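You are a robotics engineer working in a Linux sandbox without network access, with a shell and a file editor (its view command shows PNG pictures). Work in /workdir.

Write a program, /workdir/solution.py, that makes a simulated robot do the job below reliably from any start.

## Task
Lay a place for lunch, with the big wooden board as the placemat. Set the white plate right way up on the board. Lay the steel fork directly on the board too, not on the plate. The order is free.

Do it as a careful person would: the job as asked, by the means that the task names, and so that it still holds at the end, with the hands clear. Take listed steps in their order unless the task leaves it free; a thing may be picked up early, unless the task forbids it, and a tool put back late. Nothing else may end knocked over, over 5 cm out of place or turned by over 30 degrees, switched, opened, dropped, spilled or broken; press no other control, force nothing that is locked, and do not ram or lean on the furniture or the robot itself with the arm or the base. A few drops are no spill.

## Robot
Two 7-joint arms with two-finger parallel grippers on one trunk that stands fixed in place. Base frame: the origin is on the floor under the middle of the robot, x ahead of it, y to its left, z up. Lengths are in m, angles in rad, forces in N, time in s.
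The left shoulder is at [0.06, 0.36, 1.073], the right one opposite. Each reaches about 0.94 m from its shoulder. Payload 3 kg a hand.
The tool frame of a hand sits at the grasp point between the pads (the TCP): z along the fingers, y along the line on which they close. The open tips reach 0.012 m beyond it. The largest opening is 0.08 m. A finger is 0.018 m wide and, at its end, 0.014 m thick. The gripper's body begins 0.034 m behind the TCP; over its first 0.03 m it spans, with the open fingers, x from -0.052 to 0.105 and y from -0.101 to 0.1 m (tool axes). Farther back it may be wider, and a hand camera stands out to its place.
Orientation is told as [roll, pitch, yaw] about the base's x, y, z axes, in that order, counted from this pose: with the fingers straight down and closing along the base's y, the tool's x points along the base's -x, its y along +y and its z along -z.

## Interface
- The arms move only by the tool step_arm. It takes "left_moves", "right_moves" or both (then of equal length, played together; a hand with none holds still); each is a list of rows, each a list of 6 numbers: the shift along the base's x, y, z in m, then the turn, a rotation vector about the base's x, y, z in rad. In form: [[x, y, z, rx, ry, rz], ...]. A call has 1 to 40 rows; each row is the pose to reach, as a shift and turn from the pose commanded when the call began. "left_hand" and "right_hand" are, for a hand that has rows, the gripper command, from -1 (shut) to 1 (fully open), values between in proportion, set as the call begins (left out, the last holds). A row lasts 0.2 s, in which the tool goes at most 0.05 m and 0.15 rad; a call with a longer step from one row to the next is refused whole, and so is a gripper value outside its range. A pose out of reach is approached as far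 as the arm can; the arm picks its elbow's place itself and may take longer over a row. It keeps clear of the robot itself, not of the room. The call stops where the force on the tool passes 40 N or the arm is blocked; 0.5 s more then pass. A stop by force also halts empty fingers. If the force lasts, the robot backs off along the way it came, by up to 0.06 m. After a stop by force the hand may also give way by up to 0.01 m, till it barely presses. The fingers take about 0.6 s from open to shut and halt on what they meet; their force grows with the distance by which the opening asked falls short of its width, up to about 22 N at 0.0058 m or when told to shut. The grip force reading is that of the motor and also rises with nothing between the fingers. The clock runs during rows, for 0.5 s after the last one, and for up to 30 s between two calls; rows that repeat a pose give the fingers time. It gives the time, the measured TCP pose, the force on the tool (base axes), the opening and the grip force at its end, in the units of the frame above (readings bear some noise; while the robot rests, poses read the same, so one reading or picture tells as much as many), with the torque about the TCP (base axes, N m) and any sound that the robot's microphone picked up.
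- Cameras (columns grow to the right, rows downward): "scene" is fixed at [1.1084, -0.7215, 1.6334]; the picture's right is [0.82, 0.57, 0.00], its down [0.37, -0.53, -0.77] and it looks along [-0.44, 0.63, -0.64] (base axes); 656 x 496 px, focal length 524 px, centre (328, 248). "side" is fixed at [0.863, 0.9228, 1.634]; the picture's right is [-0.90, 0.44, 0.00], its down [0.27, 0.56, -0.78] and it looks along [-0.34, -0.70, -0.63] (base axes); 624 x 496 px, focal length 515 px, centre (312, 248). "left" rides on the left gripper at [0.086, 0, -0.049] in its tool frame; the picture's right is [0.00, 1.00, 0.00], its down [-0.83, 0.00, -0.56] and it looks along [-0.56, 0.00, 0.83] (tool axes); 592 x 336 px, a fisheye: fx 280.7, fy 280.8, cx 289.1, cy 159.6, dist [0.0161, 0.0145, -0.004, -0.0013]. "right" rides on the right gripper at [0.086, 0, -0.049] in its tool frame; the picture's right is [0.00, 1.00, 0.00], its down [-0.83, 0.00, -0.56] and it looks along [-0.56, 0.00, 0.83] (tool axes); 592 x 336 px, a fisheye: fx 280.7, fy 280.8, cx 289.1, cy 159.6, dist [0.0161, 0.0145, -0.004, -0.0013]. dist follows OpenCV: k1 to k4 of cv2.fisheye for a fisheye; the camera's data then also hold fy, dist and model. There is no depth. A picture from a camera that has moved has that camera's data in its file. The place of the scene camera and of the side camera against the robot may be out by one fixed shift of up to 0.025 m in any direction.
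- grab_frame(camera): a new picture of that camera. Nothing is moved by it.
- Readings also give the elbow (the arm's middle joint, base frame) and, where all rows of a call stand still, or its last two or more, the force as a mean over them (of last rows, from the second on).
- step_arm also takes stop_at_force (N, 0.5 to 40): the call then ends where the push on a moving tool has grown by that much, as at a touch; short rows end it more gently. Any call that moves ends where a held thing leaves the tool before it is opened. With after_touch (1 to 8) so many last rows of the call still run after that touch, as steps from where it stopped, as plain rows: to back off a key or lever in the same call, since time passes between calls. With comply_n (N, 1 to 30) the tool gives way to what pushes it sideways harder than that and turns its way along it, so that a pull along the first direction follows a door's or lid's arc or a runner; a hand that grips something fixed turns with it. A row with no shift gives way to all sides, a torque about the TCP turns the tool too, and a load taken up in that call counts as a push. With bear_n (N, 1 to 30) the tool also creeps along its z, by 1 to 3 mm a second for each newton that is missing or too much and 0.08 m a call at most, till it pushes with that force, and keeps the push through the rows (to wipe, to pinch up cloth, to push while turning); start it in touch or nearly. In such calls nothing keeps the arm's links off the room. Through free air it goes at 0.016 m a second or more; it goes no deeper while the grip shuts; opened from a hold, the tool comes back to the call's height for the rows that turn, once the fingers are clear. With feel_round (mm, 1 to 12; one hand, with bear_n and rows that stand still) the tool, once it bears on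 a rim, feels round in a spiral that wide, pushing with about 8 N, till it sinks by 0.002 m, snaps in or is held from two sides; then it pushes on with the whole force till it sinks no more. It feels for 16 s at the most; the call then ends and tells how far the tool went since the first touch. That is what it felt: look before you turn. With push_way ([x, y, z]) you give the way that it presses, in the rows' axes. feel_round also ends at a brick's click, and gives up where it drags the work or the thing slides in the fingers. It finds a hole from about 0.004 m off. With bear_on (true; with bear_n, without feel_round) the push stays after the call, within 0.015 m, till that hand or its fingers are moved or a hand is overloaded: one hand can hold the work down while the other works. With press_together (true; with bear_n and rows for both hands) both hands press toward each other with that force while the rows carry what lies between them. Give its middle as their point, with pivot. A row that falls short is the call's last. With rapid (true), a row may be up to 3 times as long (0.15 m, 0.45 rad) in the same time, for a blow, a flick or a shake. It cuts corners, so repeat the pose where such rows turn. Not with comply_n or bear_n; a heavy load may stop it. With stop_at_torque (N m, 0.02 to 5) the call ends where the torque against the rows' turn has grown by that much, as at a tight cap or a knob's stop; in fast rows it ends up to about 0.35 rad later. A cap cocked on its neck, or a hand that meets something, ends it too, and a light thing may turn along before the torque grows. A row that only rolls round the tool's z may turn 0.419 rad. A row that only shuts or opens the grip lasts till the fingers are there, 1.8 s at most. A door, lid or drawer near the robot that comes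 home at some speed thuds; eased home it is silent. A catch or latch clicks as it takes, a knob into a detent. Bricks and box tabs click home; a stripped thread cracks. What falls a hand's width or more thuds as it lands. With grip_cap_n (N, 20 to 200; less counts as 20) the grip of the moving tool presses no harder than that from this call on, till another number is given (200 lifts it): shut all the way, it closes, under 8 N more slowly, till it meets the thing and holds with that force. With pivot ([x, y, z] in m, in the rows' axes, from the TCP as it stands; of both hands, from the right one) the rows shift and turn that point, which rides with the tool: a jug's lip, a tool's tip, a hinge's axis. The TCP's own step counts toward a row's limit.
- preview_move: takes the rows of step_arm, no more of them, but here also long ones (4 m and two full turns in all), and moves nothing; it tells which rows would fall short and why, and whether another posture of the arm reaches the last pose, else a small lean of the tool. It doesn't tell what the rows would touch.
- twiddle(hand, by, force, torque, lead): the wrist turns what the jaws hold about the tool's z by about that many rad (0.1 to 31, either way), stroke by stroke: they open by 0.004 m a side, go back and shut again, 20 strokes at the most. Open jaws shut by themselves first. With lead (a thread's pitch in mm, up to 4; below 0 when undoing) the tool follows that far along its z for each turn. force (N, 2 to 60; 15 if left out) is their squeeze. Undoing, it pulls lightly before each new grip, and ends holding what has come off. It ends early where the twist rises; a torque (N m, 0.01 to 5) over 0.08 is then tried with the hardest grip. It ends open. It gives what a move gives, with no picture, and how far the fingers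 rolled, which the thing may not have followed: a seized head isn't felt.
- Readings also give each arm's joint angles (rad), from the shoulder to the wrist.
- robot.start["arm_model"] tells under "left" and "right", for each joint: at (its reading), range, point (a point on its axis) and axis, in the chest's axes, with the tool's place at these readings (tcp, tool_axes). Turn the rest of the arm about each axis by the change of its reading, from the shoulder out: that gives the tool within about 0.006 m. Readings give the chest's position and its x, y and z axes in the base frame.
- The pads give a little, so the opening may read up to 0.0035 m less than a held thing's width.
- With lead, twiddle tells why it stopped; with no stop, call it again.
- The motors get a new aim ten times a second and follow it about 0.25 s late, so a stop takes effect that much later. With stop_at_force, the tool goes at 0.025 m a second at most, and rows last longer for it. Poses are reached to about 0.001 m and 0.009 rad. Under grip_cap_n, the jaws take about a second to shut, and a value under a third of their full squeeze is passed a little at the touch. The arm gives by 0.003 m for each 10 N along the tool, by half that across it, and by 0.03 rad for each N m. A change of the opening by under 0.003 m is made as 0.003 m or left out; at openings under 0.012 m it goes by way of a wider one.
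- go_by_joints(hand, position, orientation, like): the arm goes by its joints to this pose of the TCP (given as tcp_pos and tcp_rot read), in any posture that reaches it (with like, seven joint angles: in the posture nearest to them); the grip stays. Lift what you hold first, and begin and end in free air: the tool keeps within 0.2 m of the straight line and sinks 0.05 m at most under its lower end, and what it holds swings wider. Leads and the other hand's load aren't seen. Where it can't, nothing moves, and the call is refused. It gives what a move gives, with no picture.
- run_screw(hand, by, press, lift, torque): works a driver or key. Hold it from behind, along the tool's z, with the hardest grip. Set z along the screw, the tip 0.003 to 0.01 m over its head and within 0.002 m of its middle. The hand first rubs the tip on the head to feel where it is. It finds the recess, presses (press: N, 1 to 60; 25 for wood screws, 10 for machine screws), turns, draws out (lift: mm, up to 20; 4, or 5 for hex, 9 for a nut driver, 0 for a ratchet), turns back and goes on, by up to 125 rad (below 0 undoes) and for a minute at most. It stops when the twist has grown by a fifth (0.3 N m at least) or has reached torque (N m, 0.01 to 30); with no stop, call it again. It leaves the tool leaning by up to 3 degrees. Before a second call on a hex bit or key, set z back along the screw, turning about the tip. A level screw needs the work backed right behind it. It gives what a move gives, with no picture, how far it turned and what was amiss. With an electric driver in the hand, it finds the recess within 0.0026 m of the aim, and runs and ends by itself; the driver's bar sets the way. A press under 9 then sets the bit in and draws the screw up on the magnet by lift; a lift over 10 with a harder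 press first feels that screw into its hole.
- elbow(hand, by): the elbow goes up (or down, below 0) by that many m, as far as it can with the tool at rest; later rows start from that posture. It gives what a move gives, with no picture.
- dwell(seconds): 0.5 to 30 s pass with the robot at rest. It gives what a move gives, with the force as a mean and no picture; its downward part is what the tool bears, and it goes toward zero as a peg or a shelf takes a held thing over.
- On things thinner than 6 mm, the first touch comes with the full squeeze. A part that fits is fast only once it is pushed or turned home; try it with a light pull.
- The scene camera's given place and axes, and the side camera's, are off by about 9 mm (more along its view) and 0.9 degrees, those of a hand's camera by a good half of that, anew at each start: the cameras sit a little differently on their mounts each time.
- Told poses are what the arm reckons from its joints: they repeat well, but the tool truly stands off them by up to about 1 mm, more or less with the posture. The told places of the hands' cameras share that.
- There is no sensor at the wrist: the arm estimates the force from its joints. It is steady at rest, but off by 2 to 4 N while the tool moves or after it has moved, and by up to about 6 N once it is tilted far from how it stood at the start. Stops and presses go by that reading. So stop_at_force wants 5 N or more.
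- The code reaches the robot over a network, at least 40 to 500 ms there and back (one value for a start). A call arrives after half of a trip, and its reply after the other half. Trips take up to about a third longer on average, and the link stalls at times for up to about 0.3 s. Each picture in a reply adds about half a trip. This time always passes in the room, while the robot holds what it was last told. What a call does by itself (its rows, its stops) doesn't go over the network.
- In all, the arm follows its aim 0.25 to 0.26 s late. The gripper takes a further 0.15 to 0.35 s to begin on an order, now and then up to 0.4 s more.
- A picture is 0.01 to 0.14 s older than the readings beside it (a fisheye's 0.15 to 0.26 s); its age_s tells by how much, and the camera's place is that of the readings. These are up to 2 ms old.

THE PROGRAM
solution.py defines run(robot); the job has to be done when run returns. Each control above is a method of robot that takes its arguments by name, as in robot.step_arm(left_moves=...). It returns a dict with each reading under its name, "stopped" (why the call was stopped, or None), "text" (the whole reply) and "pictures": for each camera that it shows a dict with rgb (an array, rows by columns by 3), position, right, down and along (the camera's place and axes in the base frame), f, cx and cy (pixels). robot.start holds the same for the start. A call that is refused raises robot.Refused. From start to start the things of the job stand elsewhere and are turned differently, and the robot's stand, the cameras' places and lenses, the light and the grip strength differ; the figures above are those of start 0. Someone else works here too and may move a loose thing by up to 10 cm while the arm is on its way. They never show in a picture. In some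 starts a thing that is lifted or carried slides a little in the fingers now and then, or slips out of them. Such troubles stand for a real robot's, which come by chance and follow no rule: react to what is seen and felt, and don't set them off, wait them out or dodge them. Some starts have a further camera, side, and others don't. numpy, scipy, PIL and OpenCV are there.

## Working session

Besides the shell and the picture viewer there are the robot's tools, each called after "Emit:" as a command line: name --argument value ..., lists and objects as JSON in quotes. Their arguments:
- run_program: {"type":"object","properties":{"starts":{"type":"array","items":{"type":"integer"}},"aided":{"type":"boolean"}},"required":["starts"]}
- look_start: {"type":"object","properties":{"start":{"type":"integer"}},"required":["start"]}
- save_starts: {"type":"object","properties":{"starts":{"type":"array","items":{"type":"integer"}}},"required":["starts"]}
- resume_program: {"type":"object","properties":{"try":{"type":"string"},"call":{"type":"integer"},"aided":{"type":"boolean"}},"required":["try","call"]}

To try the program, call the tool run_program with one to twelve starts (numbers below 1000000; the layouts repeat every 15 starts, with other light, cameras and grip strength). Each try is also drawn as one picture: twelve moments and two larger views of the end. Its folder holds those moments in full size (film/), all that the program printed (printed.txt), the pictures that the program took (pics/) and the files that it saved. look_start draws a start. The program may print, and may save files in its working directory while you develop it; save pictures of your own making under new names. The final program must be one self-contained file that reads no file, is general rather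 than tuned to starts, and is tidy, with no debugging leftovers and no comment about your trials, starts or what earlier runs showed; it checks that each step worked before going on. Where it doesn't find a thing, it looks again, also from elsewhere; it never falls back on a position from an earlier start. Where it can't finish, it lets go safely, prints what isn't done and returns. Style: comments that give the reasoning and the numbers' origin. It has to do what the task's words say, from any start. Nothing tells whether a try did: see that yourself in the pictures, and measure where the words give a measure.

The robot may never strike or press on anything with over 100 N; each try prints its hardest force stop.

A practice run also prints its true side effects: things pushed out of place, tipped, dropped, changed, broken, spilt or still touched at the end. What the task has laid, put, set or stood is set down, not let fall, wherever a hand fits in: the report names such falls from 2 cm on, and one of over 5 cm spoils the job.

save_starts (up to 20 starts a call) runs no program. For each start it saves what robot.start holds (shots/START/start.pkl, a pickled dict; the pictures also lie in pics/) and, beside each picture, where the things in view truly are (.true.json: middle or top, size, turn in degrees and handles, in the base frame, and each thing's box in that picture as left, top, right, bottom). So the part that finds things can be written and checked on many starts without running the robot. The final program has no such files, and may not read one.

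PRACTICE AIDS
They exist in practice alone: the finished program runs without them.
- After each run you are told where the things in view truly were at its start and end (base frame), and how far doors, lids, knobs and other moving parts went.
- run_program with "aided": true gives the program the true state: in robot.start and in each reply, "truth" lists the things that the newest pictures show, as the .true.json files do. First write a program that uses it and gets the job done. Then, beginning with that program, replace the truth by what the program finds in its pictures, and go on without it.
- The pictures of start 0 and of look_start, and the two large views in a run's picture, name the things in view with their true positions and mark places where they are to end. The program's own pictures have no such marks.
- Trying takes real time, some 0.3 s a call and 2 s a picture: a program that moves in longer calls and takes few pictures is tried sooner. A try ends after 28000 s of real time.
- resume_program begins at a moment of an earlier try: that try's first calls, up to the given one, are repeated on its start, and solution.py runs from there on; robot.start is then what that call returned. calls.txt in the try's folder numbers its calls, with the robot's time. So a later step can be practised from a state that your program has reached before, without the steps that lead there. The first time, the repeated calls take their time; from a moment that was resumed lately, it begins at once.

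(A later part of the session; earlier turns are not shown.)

Emit:
run_program --starts '[283,284,285,286,287,288,289,290,291,292,293,294]'

```text
start 283: the program ran to its end; ended at 234 s after 148 calls; force stops 0; side effects: none; picture: runs/027_start283/film.png
truly, at the start (base frame, m): side plate middle [0.72, 0.35, 0.982], turned -180.0 degrees; large chopping board middle [0.67, -0.085, 0.919], turned -90.0 degrees; fork middle [0.801, -0.547, 0.921], turned -80.0 degrees; cereal bowl middle [0.72, 0.35, 0.944], turned -180.0 degrees
truly, at the end (base frame, m): side plate middle [0.639, -0.053, 0.938], turned 164.0 degrees; large chopping board middle [0.67, -0.085, 0.919], turned -90.0 degrees; fork middle [0.674, -0.23, 0.93], turned 1.0 degrees; cereal bowl middle [0.72, 0.35, 0.944], turned -179.0 degrees
truly, parts that move: toaster browning dial turns from 0 (shut) to 250 (open) degrees: 100 at the start, 100 to 100 on the way, 100 at the end; toaster cancel button slides from 0 (shut) to 2 (open) mm: -0 at the start, -0 to -0 on the way, -0 at the end; toaster lever slides from 0 (shut) to 76 (open) mm: -0 at the start, -0 to -0 on the way, -0 at the end; dial turns from 0 (shut) to 355 (open) degrees: 0 at the start, 0 to 0 on the way, 0 at the end; shallow drawer slides from 0 (shut) to 370 (open) mm: 0 at the start, 0 to 0 on the way, 0 at the end; kettle switch turns from 0 (shut) to 14 (open) degrees: 0 at the start, 0 to 0 on the way, 0 at the end
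The plate lies on the board.
The fork lies on the board.

start 284: the program ran to its end; ended at 177 s after 106 calls; force stops 0; side effects: none; picture: runs/027_start284/film.png
truly, at the start (base frame, m): side plate middle [0.82, 0.35, 0.982], turned -180.0 degrees; large chopping board middle [0.77, -0.085, 0.919], turned -90.0 degrees; fork middle [0.706, -0.427, 0.921], turned 85.0 degrees
truly, at the end (base frame, m): side plate middle [0.737, -0.053, 0.938], turned 164.0 degrees; large chopping board middle [0.77, -0.085, 0.919], turned -90.0 degrees; fork middle [0.765, -0.226, 0.939], turned 5.0 degrees; cereal bowl middle [0.82, 0.35, 0.944], turned -180.0 degrees
truly, parts that move: toaster browning dial turns from 0 (shut) to 250 (open) degrees: 100 at the start, 100 to 100 on the way, 100 at the end; toaster cancel button slides from 0 (shut) to 2 (open) mm: -0 at the start, -0 to -0 on the way, -0 at the end; dial turns from 0 (shut) to 355 (open) degrees: 0 at the start, 0 to 0 on the way, 0 at the end; shallow drawer slides from 0 (shut) to 370 (open) mm: 0 at the start, 0 to 0 on the way, 0 at the end; food cupboard door turns from 0 (shut) to 98 (open) degrees: 0 at the start, 0 to 0 on the way, 0 at the end
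The plate lies on the board.
The fork lies on the board.

start 285: the program ran to its end; ended at 204 s after 106 calls; force stops 0; side effects: none; picture: runs/027_start285/film.png
truly, at the start (base frame, m): side plate middle [0.82, 0.4, 0.982], turned -180.0 degrees; large chopping board middle [0.77, -0.035, 0.919], turned -90.0 degrees; fork middle [0.782, -0.449, 0.921], turned -50.0 degrees; cereal bowl middle [0.82, 0.4, 0.944], turned -180.0 degrees
truly, at the end (base frame, m): side plate middle [0.749, 0.003, 0.938], turned 165.0 degrees; large chopping board middle [0.77, -0.035, 0.919], turned -90.0 degrees; fork middle [0.764, -0.18, 0.939], turned 0.0 degrees; cereal bowl middle [0.82, 0.4, 0.944], turned 180.0 degrees
truly, parts that move: toaster browning dial turns from 0 (shut) to 250 (open) degrees: 100 at the start, 100 to 100 on the way, 100 at the end; toaster cancel button slides from 0 (shut) to 2 (open) mm: -0 at the start, -0 to -0 on the way, -0 at the end; dial turns from 0 (shut) to 355 (open) degrees: 0 at the start, 0 to 0 on the way, 0 at the end; shallow drawer slides from 0 (shut) to 370 (open) mm: 0 at the start, 0 to 0 on the way, 0 at the end; food cupboard door turns from 0 (shut) to 98 (open) degrees: 0 at the start, 0 to 0 on the way, 0 at the end; kettle switch turns from 0 (shut) to 14 (open) degrees: 0 at the start, 0 to 0 on the way, 0 at the end
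The plate lies on the board.
The fork lies on the board.

start 286: the program ran to its end; ended at 166 s after 105 calls; force stops 0; side effects: none; picture: runs/027_start286/film.png
truly, at the start (base frame, m): side plate middle [0.72, 0.3, 0.982], turned -180.0 degrees; large chopping board middle [0.67, -0.135, 0.919], turned -90.0 degrees; fork middle [0.774, -0.525, 0.921], turned -64.0 degrees; cereal bowl middle [0.72, 0.3, 0.944], turned -180.0 degrees; dial middle [0.9, -0.5, 0.958], turned to 0.0 degrees (shut 0.0, open 355.0)
truly, at the end (base frame, m): side plate middle [0.641, -0.103, 0.938], turned 168.0 degrees; large chopping board middle [0.67, -0.135, 0.919], turned -90.0 degrees; fork middle [0.666, -0.282, 0.939], turned -1.0 degrees; cereal bowl middle [0.72, 0.3, 0.944], turned 180.0 degrees
truly, parts that move: dial turns from 0 (shut) to 355 (open) degrees: 0 at the start, 0 to 0 on the way, 0 at the end; toaster browning dial turns from 0 (shut) to 250 (open) degrees: 100 at the start, 100 to 100 on the way, 100 at the end; toaster cancel button slides from 0 (shut) to 2 (open) mm: -0 at the start, -0 to -0 on the way, -0 at the end; toaster lever slides from 0 (shut) to 76 (open) mm: -0 at the start, -0 to -0 on the way, -0 at the end; shallow drawer slides from 0 (shut) to 370 (open) mm: 0 at the start, 0 to 0 on the way, 0 at the end
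The plate lies on the board.
The fork lies on the board.

start 287: the program ran to its end; ended at 189 s after 125 calls; force stops 0; side effects: none; picture: runs/027_start287/film.png
truly, at the start (base frame, m): side plate middle [0.77, 0.35, 0.982], turned 180.0 degrees; large chopping board middle [0.72, -0.085, 0.919], turned -90.0 degrees; fork middle [0.834, -0.53, 0.921], turned -65.0 degrees; cereal bowl middle [0.77, 0.35, 0.944], turned 180.0 degrees; dial middle [0.95, -0.45, 0.958], turned to 0.0 degrees (shut 0.0, open 355.0)
truly, at the end (base frame, m): side plate middle [0.69, -0.053, 0.938], turned 165.0 degrees; large chopping board middle [0.72, -0.085, 0.919], turned -90.0 degrees; fork middle [0.72, -0.234, 0.939], turned 1.0 degrees; cereal bowl middle [0.77, 0.35, 0.944], turned -180.0 degrees
truly, parts that move: dial turns from 0 (shut) to 355 (open) degrees: 0 at the start, 0 to 0 on the way, 0 at the end; toaster browning dial turns from 0 (shut) to 250 (open) degrees: 100 at the start, 100 to 100 on the way, 100 at the end; toaster cancel button slides from 0 (shut) to 2 (open) mm: -0 at the start, -0 to -0 on the way, -0 at the end; toaster lever slides from 0 (shut) to 76 (open) mm: -0 at the start, -0 to -0 on the way, -0 at the end; shallow drawer slides from 0 (shut) to 370 (open) mm: 0 at the start, 0 to 0 on the way, 0 at the end
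The plate lies on the board.
The fork lies on the board.

start 288: the program ran to its end; ended at 172 s after 106 calls; force stops 0; side effects: none; picture: runs/027_start288/film.png
truly, at the start (base frame, m): side plate middle [0.77, 0.35, 0.982], turned 180.0 degrees; large chopping board middle [0.72, -0.085, 0.919], turned -90.0 degrees; fork middle [0.688, -0.533, 0.921], turned 61.0 degrees; dial middle [0.95, -0.45, 0.958], turned to 0.0 degrees (shut 0.0, open 355.0); kitchen timer middle [0.95, -0.45, 0.927], turned -90.0 degrees
truly, at the end (base frame, m): side plate middle [0.691, -0.054, 0.938], turned 165.0 degrees; large chopping board middle [0.72, -0.085, 0.919], turned -90.0 degrees; fork middle [0.718, -0.232, 0.939], turned 2.0 degrees; cereal bowl middle [0.77, 0.349, 0.944], turned -180.0 degrees
truly, parts that move: dial turns from 0 (shut) to 355 (open) degrees: 0 at the start, 0 to 0 on the way, 0 at the end; toaster browning dial turns from 0 (shut) to 250 (open) degrees: 100 at the start, 100 to 100 on the way, 100 at the end; toaster cancel button slides from 0 (shut) to 2 (open) mm: -0 at the start, -0 to -0 on the way, -0 at the end; toaster lever slides from 0 (shut) to 76 (open) mm: -0 at the start, -0 to -0 on the way, -0 at the end; shallow drawer slides from 0 (shut) to 370 (open) mm: 0 at the start, 0 to 0 on the way, 0 at the end; food cupboard door turns from 0 (shut) to 98 (open) degrees: 0 at the start, 0 to 0 on the way, 0 at the end
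The plate lies on the board.
The fork lies on the board.

start 289: the program ran to its end; ended at 197 s after 123 calls; force stops 0; side effects: none; picture: runs/027_start289/film.png
truly, at the start (base frame, m): side plate middle [0.77, 0.35, 0.982], turned 180.0 degrees; large chopping board middle [0.72, -0.085, 0.919], turned -90.0 degrees; fork middle [0.755, -0.504, 0.921], turned 113.0 degrees; cereal bowl middle [0.77, 0.35, 0.944], turned 180.0 degrees
truly, at the end (base frame, m): side plate middle [0.691, -0.053, 0.938], turned 165.0 degrees; large chopping board middle [0.72, -0.085, 0.919], turned -90.0 degrees; fork middle [0.718, -0.232, 0.939], turned 0.0 degrees; cereal bowl middle [0.77, 0.349, 0.944], turned -180.0 degrees
truly, parts that move: toaster browning dial turns from 0 (shut) to 250 (open) degrees: 100 at the start, 100 to 100 on the way, 100 at the end; toaster cancel button slides from 0 (shut) to 2 (open) mm: -0 at the start, -0 to -0 on the way, -0 at the end; toaster lever slides from 0 (shut) to 76 (open) mm: -0 at the start, -0 to -0 on the way, -0 at the end; dial turns from 0 (shut) to 355 (open) degrees: 0 at the start, 0 to 0 on the way, 0 at the end; shallow drawer slides from 0 (shut) to 370 (open) mm: 0 at the start, 0 to 0 on the way, 0 at the end
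The plate lies on the board.
The fork lies on the board.

start 290: the program ran to its end; ended at 185 s after 105 calls; force stops 0; side effects: none; picture: runs/027_start290/film.png
truly, at the start (base frame, m): side plate middle [0.72, 0.4, 0.982], turned 180.0 degrees; large chopping board middle [0.67, -0.035, 0.919], turned -90.0 degrees; fork middle [0.65, -0.467, 0.921], turned 138.0 degrees; cereal bowl middle [0.72, 0.4, 0.944], turned 180.0 degrees
truly, at the end (base frame, m): side plate middle [0.641, -0.005, 0.938], turned 159.0 degrees; large chopping board middle [0.67, -0.035, 0.919], turned -90.0 degrees; fork middle [0.666, -0.183, 0.939], turned 1.0 degrees; cereal bowl middle [0.72, 0.4, 0.944], turned 180.0 degrees
truly, parts that move: toaster browning dial turns from 0 (shut) to 250 (open) degrees: 100 at the start, 100 to 100 on the way, 100 at the end; kettle switch turns from 0 (shut) to 14 (open) degrees: 0 at the start, 0 to 0 on the way, 0 at the end; kettle lid turns from 0 (shut) to 82 (open) degrees: -0 at the start, -0 to -0 on the way, -0 at the end; toaster cancel button slides from 0 (shut) to 2 (open) mm: -0 at the start, -0 to -0 on the way, -0 at the end; toaster lever slides from 0 (shut) to 76 (open) mm: -0 at the start, -0 to -0 on the way, -0 at the end; dial turns from 0 (shut) to 355 (open) degrees: 0 at the start, 0 to 0 on the way, 0 at the end; shallow drawer slides from 0 (shut) to 370 (open) mm: 0 at the start, 0 to 0 on the way, 0 at the end; food cupboard door turns from 0 (shut) to 98 (open) degrees: 0 at the start, 0 to 0 on the way, 0 at the end
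The plate lies on the board.
The fork lies on the board.

start 291: the program ran to its end; ended at 194 s after 117 calls; force stops 0; side effects: none; picture: runs/027_start291/film.png
truly, at the start (base frame, m): side plate middle [0.77, 0.35, 0.982], turned 180.0 degrees; large chopping board middle [0.72, -0.085, 0.919], turned -90.0 degrees; fork middle [0.829, -0.563, 0.921], turned 0.0 degrees; cereal bowl middle [0.77, 0.35, 0.944], turned 180.0 degrees; dial middle [0.95, -0.45, 0.958], turned to 0.0 degrees (shut 0.0, open 355.0)
truly, at the end (base frame, m): side plate middle [0.692, -0.054, 0.938], turned 164.0 degrees; large chopping board middle [0.72, -0.085, 0.919], turned -90.0 degrees; fork middle [0.716, -0.232, 0.939], turned 1.0 degrees; cereal bowl middle [0.77, 0.35, 0.944], turned -180.0 degrees
truly, parts that move: dial turns from 0 (shut) to 355 (open) degrees: 0 at the start, 0 to 0 on the way, 0 at the end; toaster browning dial turns from 0 (shut) to 250 (open) degrees: 100 at the start, 100 to 100 on the way, 100 at the end; toaster cancel button slides from 0 (shut) to 2 (open) mm: -0 at the start, -0 to -0 on the way, -0 at the end; toaster lever slides from 0 (shut) to 76 (open) mm: -0 at the start, -0 to -0 on the way, -0 at the end; shallow drawer slides from 0 (shut) to 370 (open) mm: 0 at the start, 0 to 0 on the way, 0 at the end
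The plate lies on the board.
The fork lies on the board.

start 292: the program ran to its end; ended at 255 s after 167 calls; force stops 0; side effects: none; picture: runs/027_start292/film.png
truly, at the start (base frame, m): side plate middle [0.72, 0.35, 0.982], turned 180.0 degrees; large chopping board middle [0.67, -0.085, 0.919], turned -90.0 degrees; fork middle [0.751, -0.53, 0.921], turned 125.0 degrees; cereal bowl middle [0.72, 0.35, 0.944], turned 180.0 degrees
truly, at the end (base frame, m): side plate middle [0.641, -0.055, 0.938], turned 164.0 degrees; large chopping board middle [0.67, -0.085, 0.919], turned -90.0 degrees; fork middle [0.667, -0.234, 0.939], turned 0.0 degrees; cereal bowl middle [0.72, 0.35, 0.944], turned -180.0 degrees
truly, parts that move: toaster browning dial turns from 0 (shut) to 250 (open) degrees: 100 at the start, 100 to 100 on the way, 100 at the end; toaster cancel button slides from 0 (shut) to 2 (open) mm: -0 at the start, -0 to -0 on the way, -0 at the end; toaster lever slides from 0 (shut) to 76 (open) mm: -0 at the start, -0 to -0 on the way, -0 at the end; dial turns from 0 (shut) to 355 (open) degrees: 0 at the start, 0 to 0 on the way, 0 at the end; shallow drawer slides from 0 (shut) to 370 (open) mm: 0 at the start, 0 to 0 on the way, 0 at the end
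The plate lies on the board.
The fork lies on the board.

start 293: the program ran to its end; ended at 184 s after 111 calls; force stops 0; side effects: none; picture: runs/027_start293/film.png
truly, at the start (base frame, m): side plate middle [0.77, 0.4, 0.982], turned 180.0 degrees; large chopping board middle [0.72, -0.035, 0.919], turned -90.0 degrees; fork middle [0.84, -0.374, 0.921], turned -125.0 degrees; cereal bowl middle [0.77, 0.4, 0.944], turned 180.0 degrees; shallow drawer middle [0.841, 0.135, 0.775], slid to 0.0 (shut 0.0, open 0.37)
truly, at the end (base frame, m): side plate middle [0.691, -0.006, 0.938], turned 160.0 degrees; large chopping board middle [0.72, -0.035, 0.919], turned -90.0 degrees; fork middle [0.727, -0.184, 0.939], turned 0.0 degrees; cereal bowl middle [0.77, 0.4, 0.944], turned 180.0 degrees
truly, parts that move: shallow drawer slides from 0 (shut) to 370 (open) mm: 0 at the start, 0 to 0 on the way, 0 at the end; toaster browning dial turns from 0 (shut) to 250 (open) degrees: 100 at the start, 100 to 100 on the way, 100 at the end; toaster cancel button slides from 0 (shut) to 2 (open) mm: -0 at the start, -0 to -0 on the way, -0 at the end; toaster lever slides from 0 (shut) to 76 (open) mm: -0 at the start, -0 to -0 on the way, -0 at the end; dial turns from 0 (shut) to 355 (open) degrees: 0 at the start, 0 to 0 on the way, 0 at the end
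The plate lies on the board.
The fork lies on the board.

start 294: the program ran to its end; ended at 197 s after 123 calls; force stops 0; side effects: none; picture: runs/027_start294/film.png
truly, at the start (base frame, m): side plate middle [0.82, 0.35, 0.982], turned -180.0 degrees; large chopping board middle [0.77, -0.085, 0.919], turned -90.0 degrees; fork middle [0.781, -0.505, 0.921], turned 143.0 degrees; cereal bowl middle [0.82, 0.35, 0.944], turned -180.0 degrees
truly, at the end (base frame, m): side plate middle [0.74, -0.052, 0.938], turned 164.0 degrees; large chopping board middle [0.77, -0.085, 0.919], turned -90.0 degrees; fork middle [0.761, -0.232, 0.939], turned -1.0 degrees; cereal bowl middle [0.82, 0.35, 0.944], turned 180.0 degrees
truly, parts that move: toaster browning dial turns from 0 (shut) to 250 (open) degrees: 100 at the start, 100 to 100 on the way, 100 at the end; toaster cancel button slides from 0 (shut) to 2 (open) mm: -0 at the start, -0 to -0 on the way, -0 at the end; dial turns from 0 (shut) to 355 (open) degrees: 0 at the start, 0 to 0 on the way, 0 at the end; toaster lever slides from 0 (shut) to 76 (open) mm: -0 at the start, -0 to -0 on the way, -0 at the end; shallow drawer slides from 0 (shut) to 370 (open) mm: 0 at the start, 0 to 0 on the way, 0 at the end
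The plate lies on the board.
The fork lies on the board.
```

```bash
cd /workdir; cmp main.py solution.py && echo same; ls runs | tail -15; ls runs/027_start283; for s in 283 292 287 289 294 291 293; do echo "== $s"; cat runs/027_start$s/printed.txt | tail -20; done
```

```text
same
026_start208
026_start210
026_start212
027_start283
027_start284
027_start285
027_start286
027_start287
027_start288
027_start289
027_start290
027_start291
027_start292
027_start293
027_start294
calls.txt
film
film.png
pics
printed.txt
solution.py
== 283
The plate lies on the board.
The fork lies on the board.
== 292
The plate lies on the board.
The fork lies on the board.
== 287
The plate lies on the board.
The fork lies on the board.
== 289
The plate lies on the board.
The fork lies on the board.
== 294
The plate lies on the board.
The fork lies on the board.
== 291
The plate lies on the board.
The fork lies on the board.
== 293
The plate lies on the board.
The fork lies on the board.
```

View /workdir/runs/027_start283/film.png

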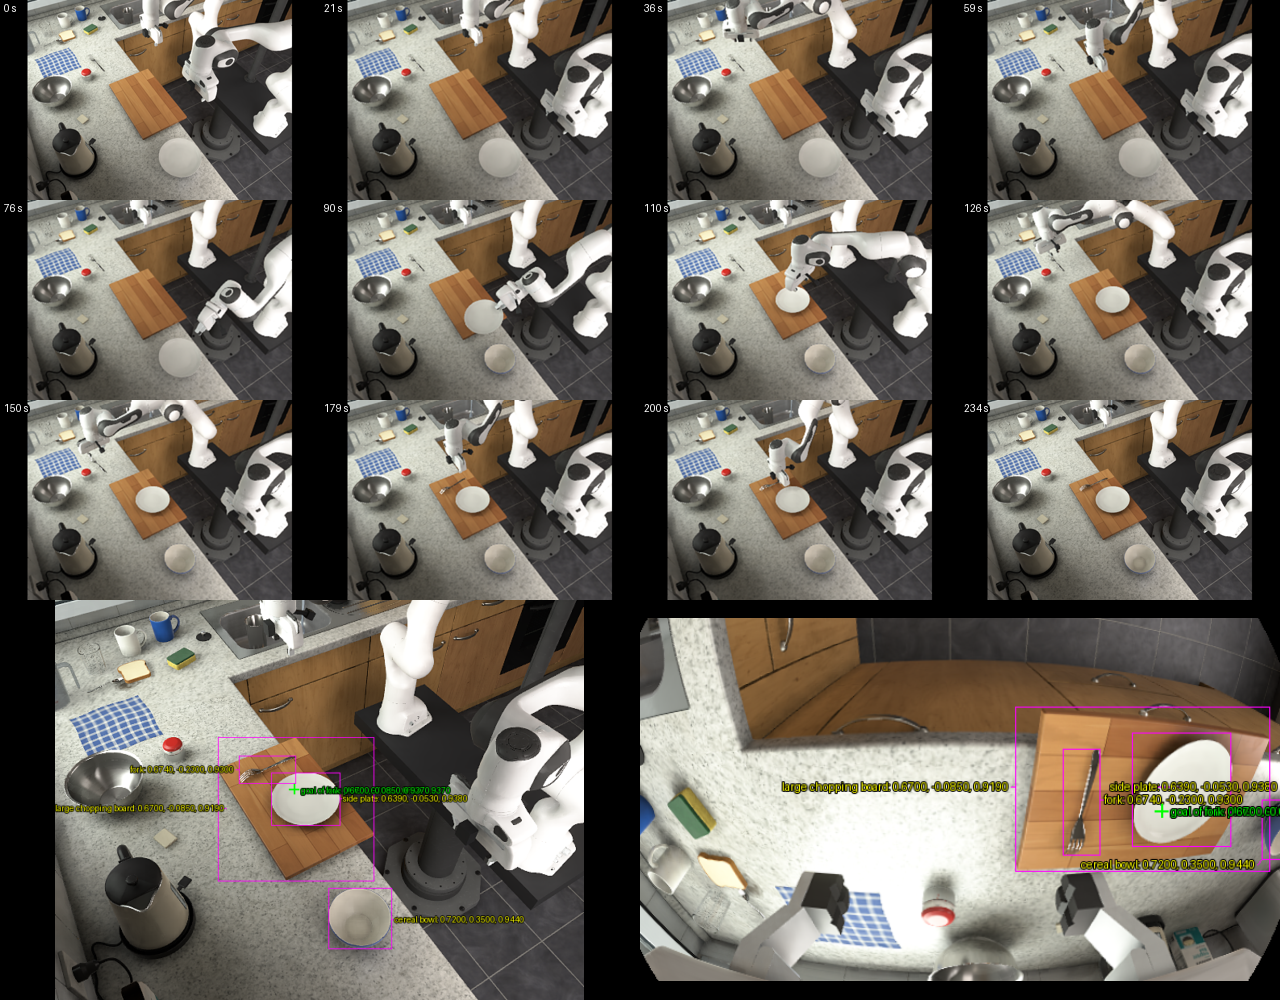

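View /workdir/runs/027_start292/film.png

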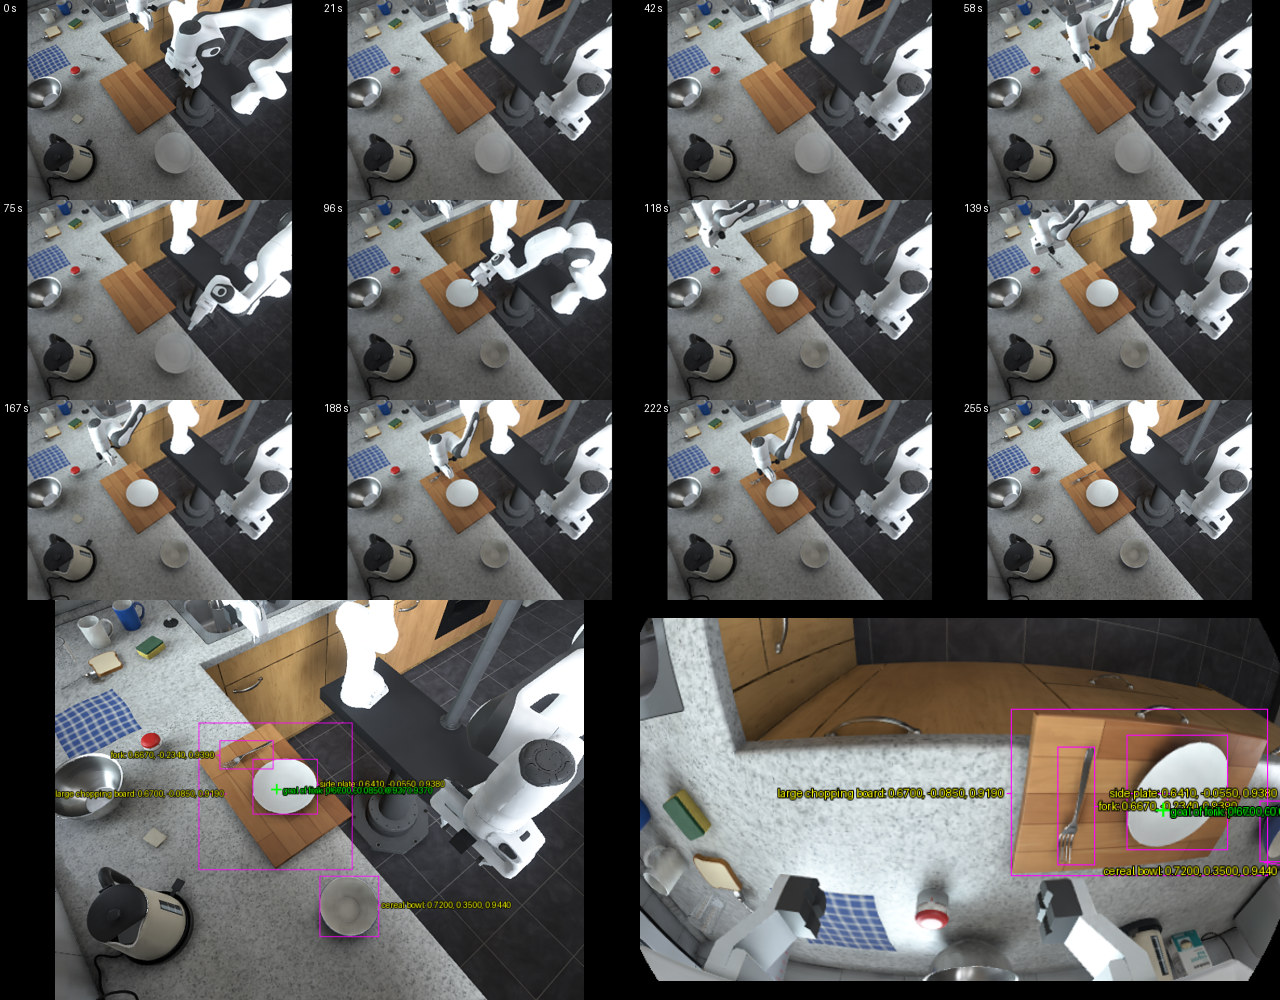

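```bash
cd /workdir; wc -l runs/027_start*/calls.txt; cut -c1-170 runs/027_start283/calls.txt | sed -n 75,150p
```

```text
  148 runs/027_start283/calls.txt
  106 runs/027_start284/calls.txt
  106 runs/027_start285/calls.txt
  105 runs/027_start286/calls.txt
  125 runs/027_start287/calls.txt
  106 runs/027_start288/calls.txt
  123 runs/027_start289/calls.txt
  105 runs/027_start290/calls.txt
  117 runs/027_start291/calls.txt
  167 runs/027_start292/calls.txt
  111 runs/027_start293/calls.txt
  123 runs/027_start294/calls.txt
 1442 total
75 132.9 s step_arm
76 134.0 s step_arm
77 135.2 s dwell
78 135.3 s grab_frame
79 138.0 s step_arm
80 140.2 s step_arm
81 141.3 s dwell
82 142.5 s step_arm
83 143.6 s step_arm
84 143.7 s preview_move
85 145.1 s step_arm
86 146.3 s dwell
87 146.4 s grab_frame
88 149.9 s preview_move
89 150.0 s preview_move
90 150.2 s preview_move
91 151.6 s step_arm
92 152.9 s step_arm
93 154.0 s dwell
94 154.2 s grab_frame
95 155.7 s step_arm
96 158.1 s step_arm
97 159.1 s step_arm
98 160.3 s dwell
99 160.4 s grab_frame
100 162.9 s step_arm
101 164.9 s step_arm
102 168.6 s step_arm
103 170.5 s step_arm
104 171.7 s dwell
105 172.9 s step_arm
106 173.1 s preview_move
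107 174.3 s step_arm
108 175.4 s dwell
109 175.6 s grab_frame
110 179.2 s preview_move
111 179.3 s preview_move
112 181.1 s step_arm
113 182.3 s step_arm
114 183.5 s dwell
115 183.6 s grab_frame
116 185.2 s step_arm
117 187.5 s step_arm
118 188.6 s step_arm
119 189.7 s dwell
120 189.9 s grab_frame
121 192.3 s step_arm
122 194.0 s step_arm
123 195.2 s step_arm
124 196.5 s step_arm
125 197.9 s step_arm
126 199.8 s step_arm
127 201.4 s step_arm
128 203.3 s step_arm
129 204.4 s dwell
130 205.9 s step_arm
131 207.0 s step_arm
132 207.1 s preview_move
133 208.2 s step_arm
134 209.3 s dwell
135 209.4 s grab_frame
136 213.0 s step_arm
137 215.2 s step_arm
138 215.4 s preview_move
139 218.8 s step_arm
140 219.9 s dwell
141 220.1 s grab_frame
142 224.2 s step_arm
143 224.4 s preview_move
144 226.8 s step_arm
145 227.9 s dwell
146 228.1 s grab_frame
147 231.4 s step_arm
148 233.8 s step_arm
```

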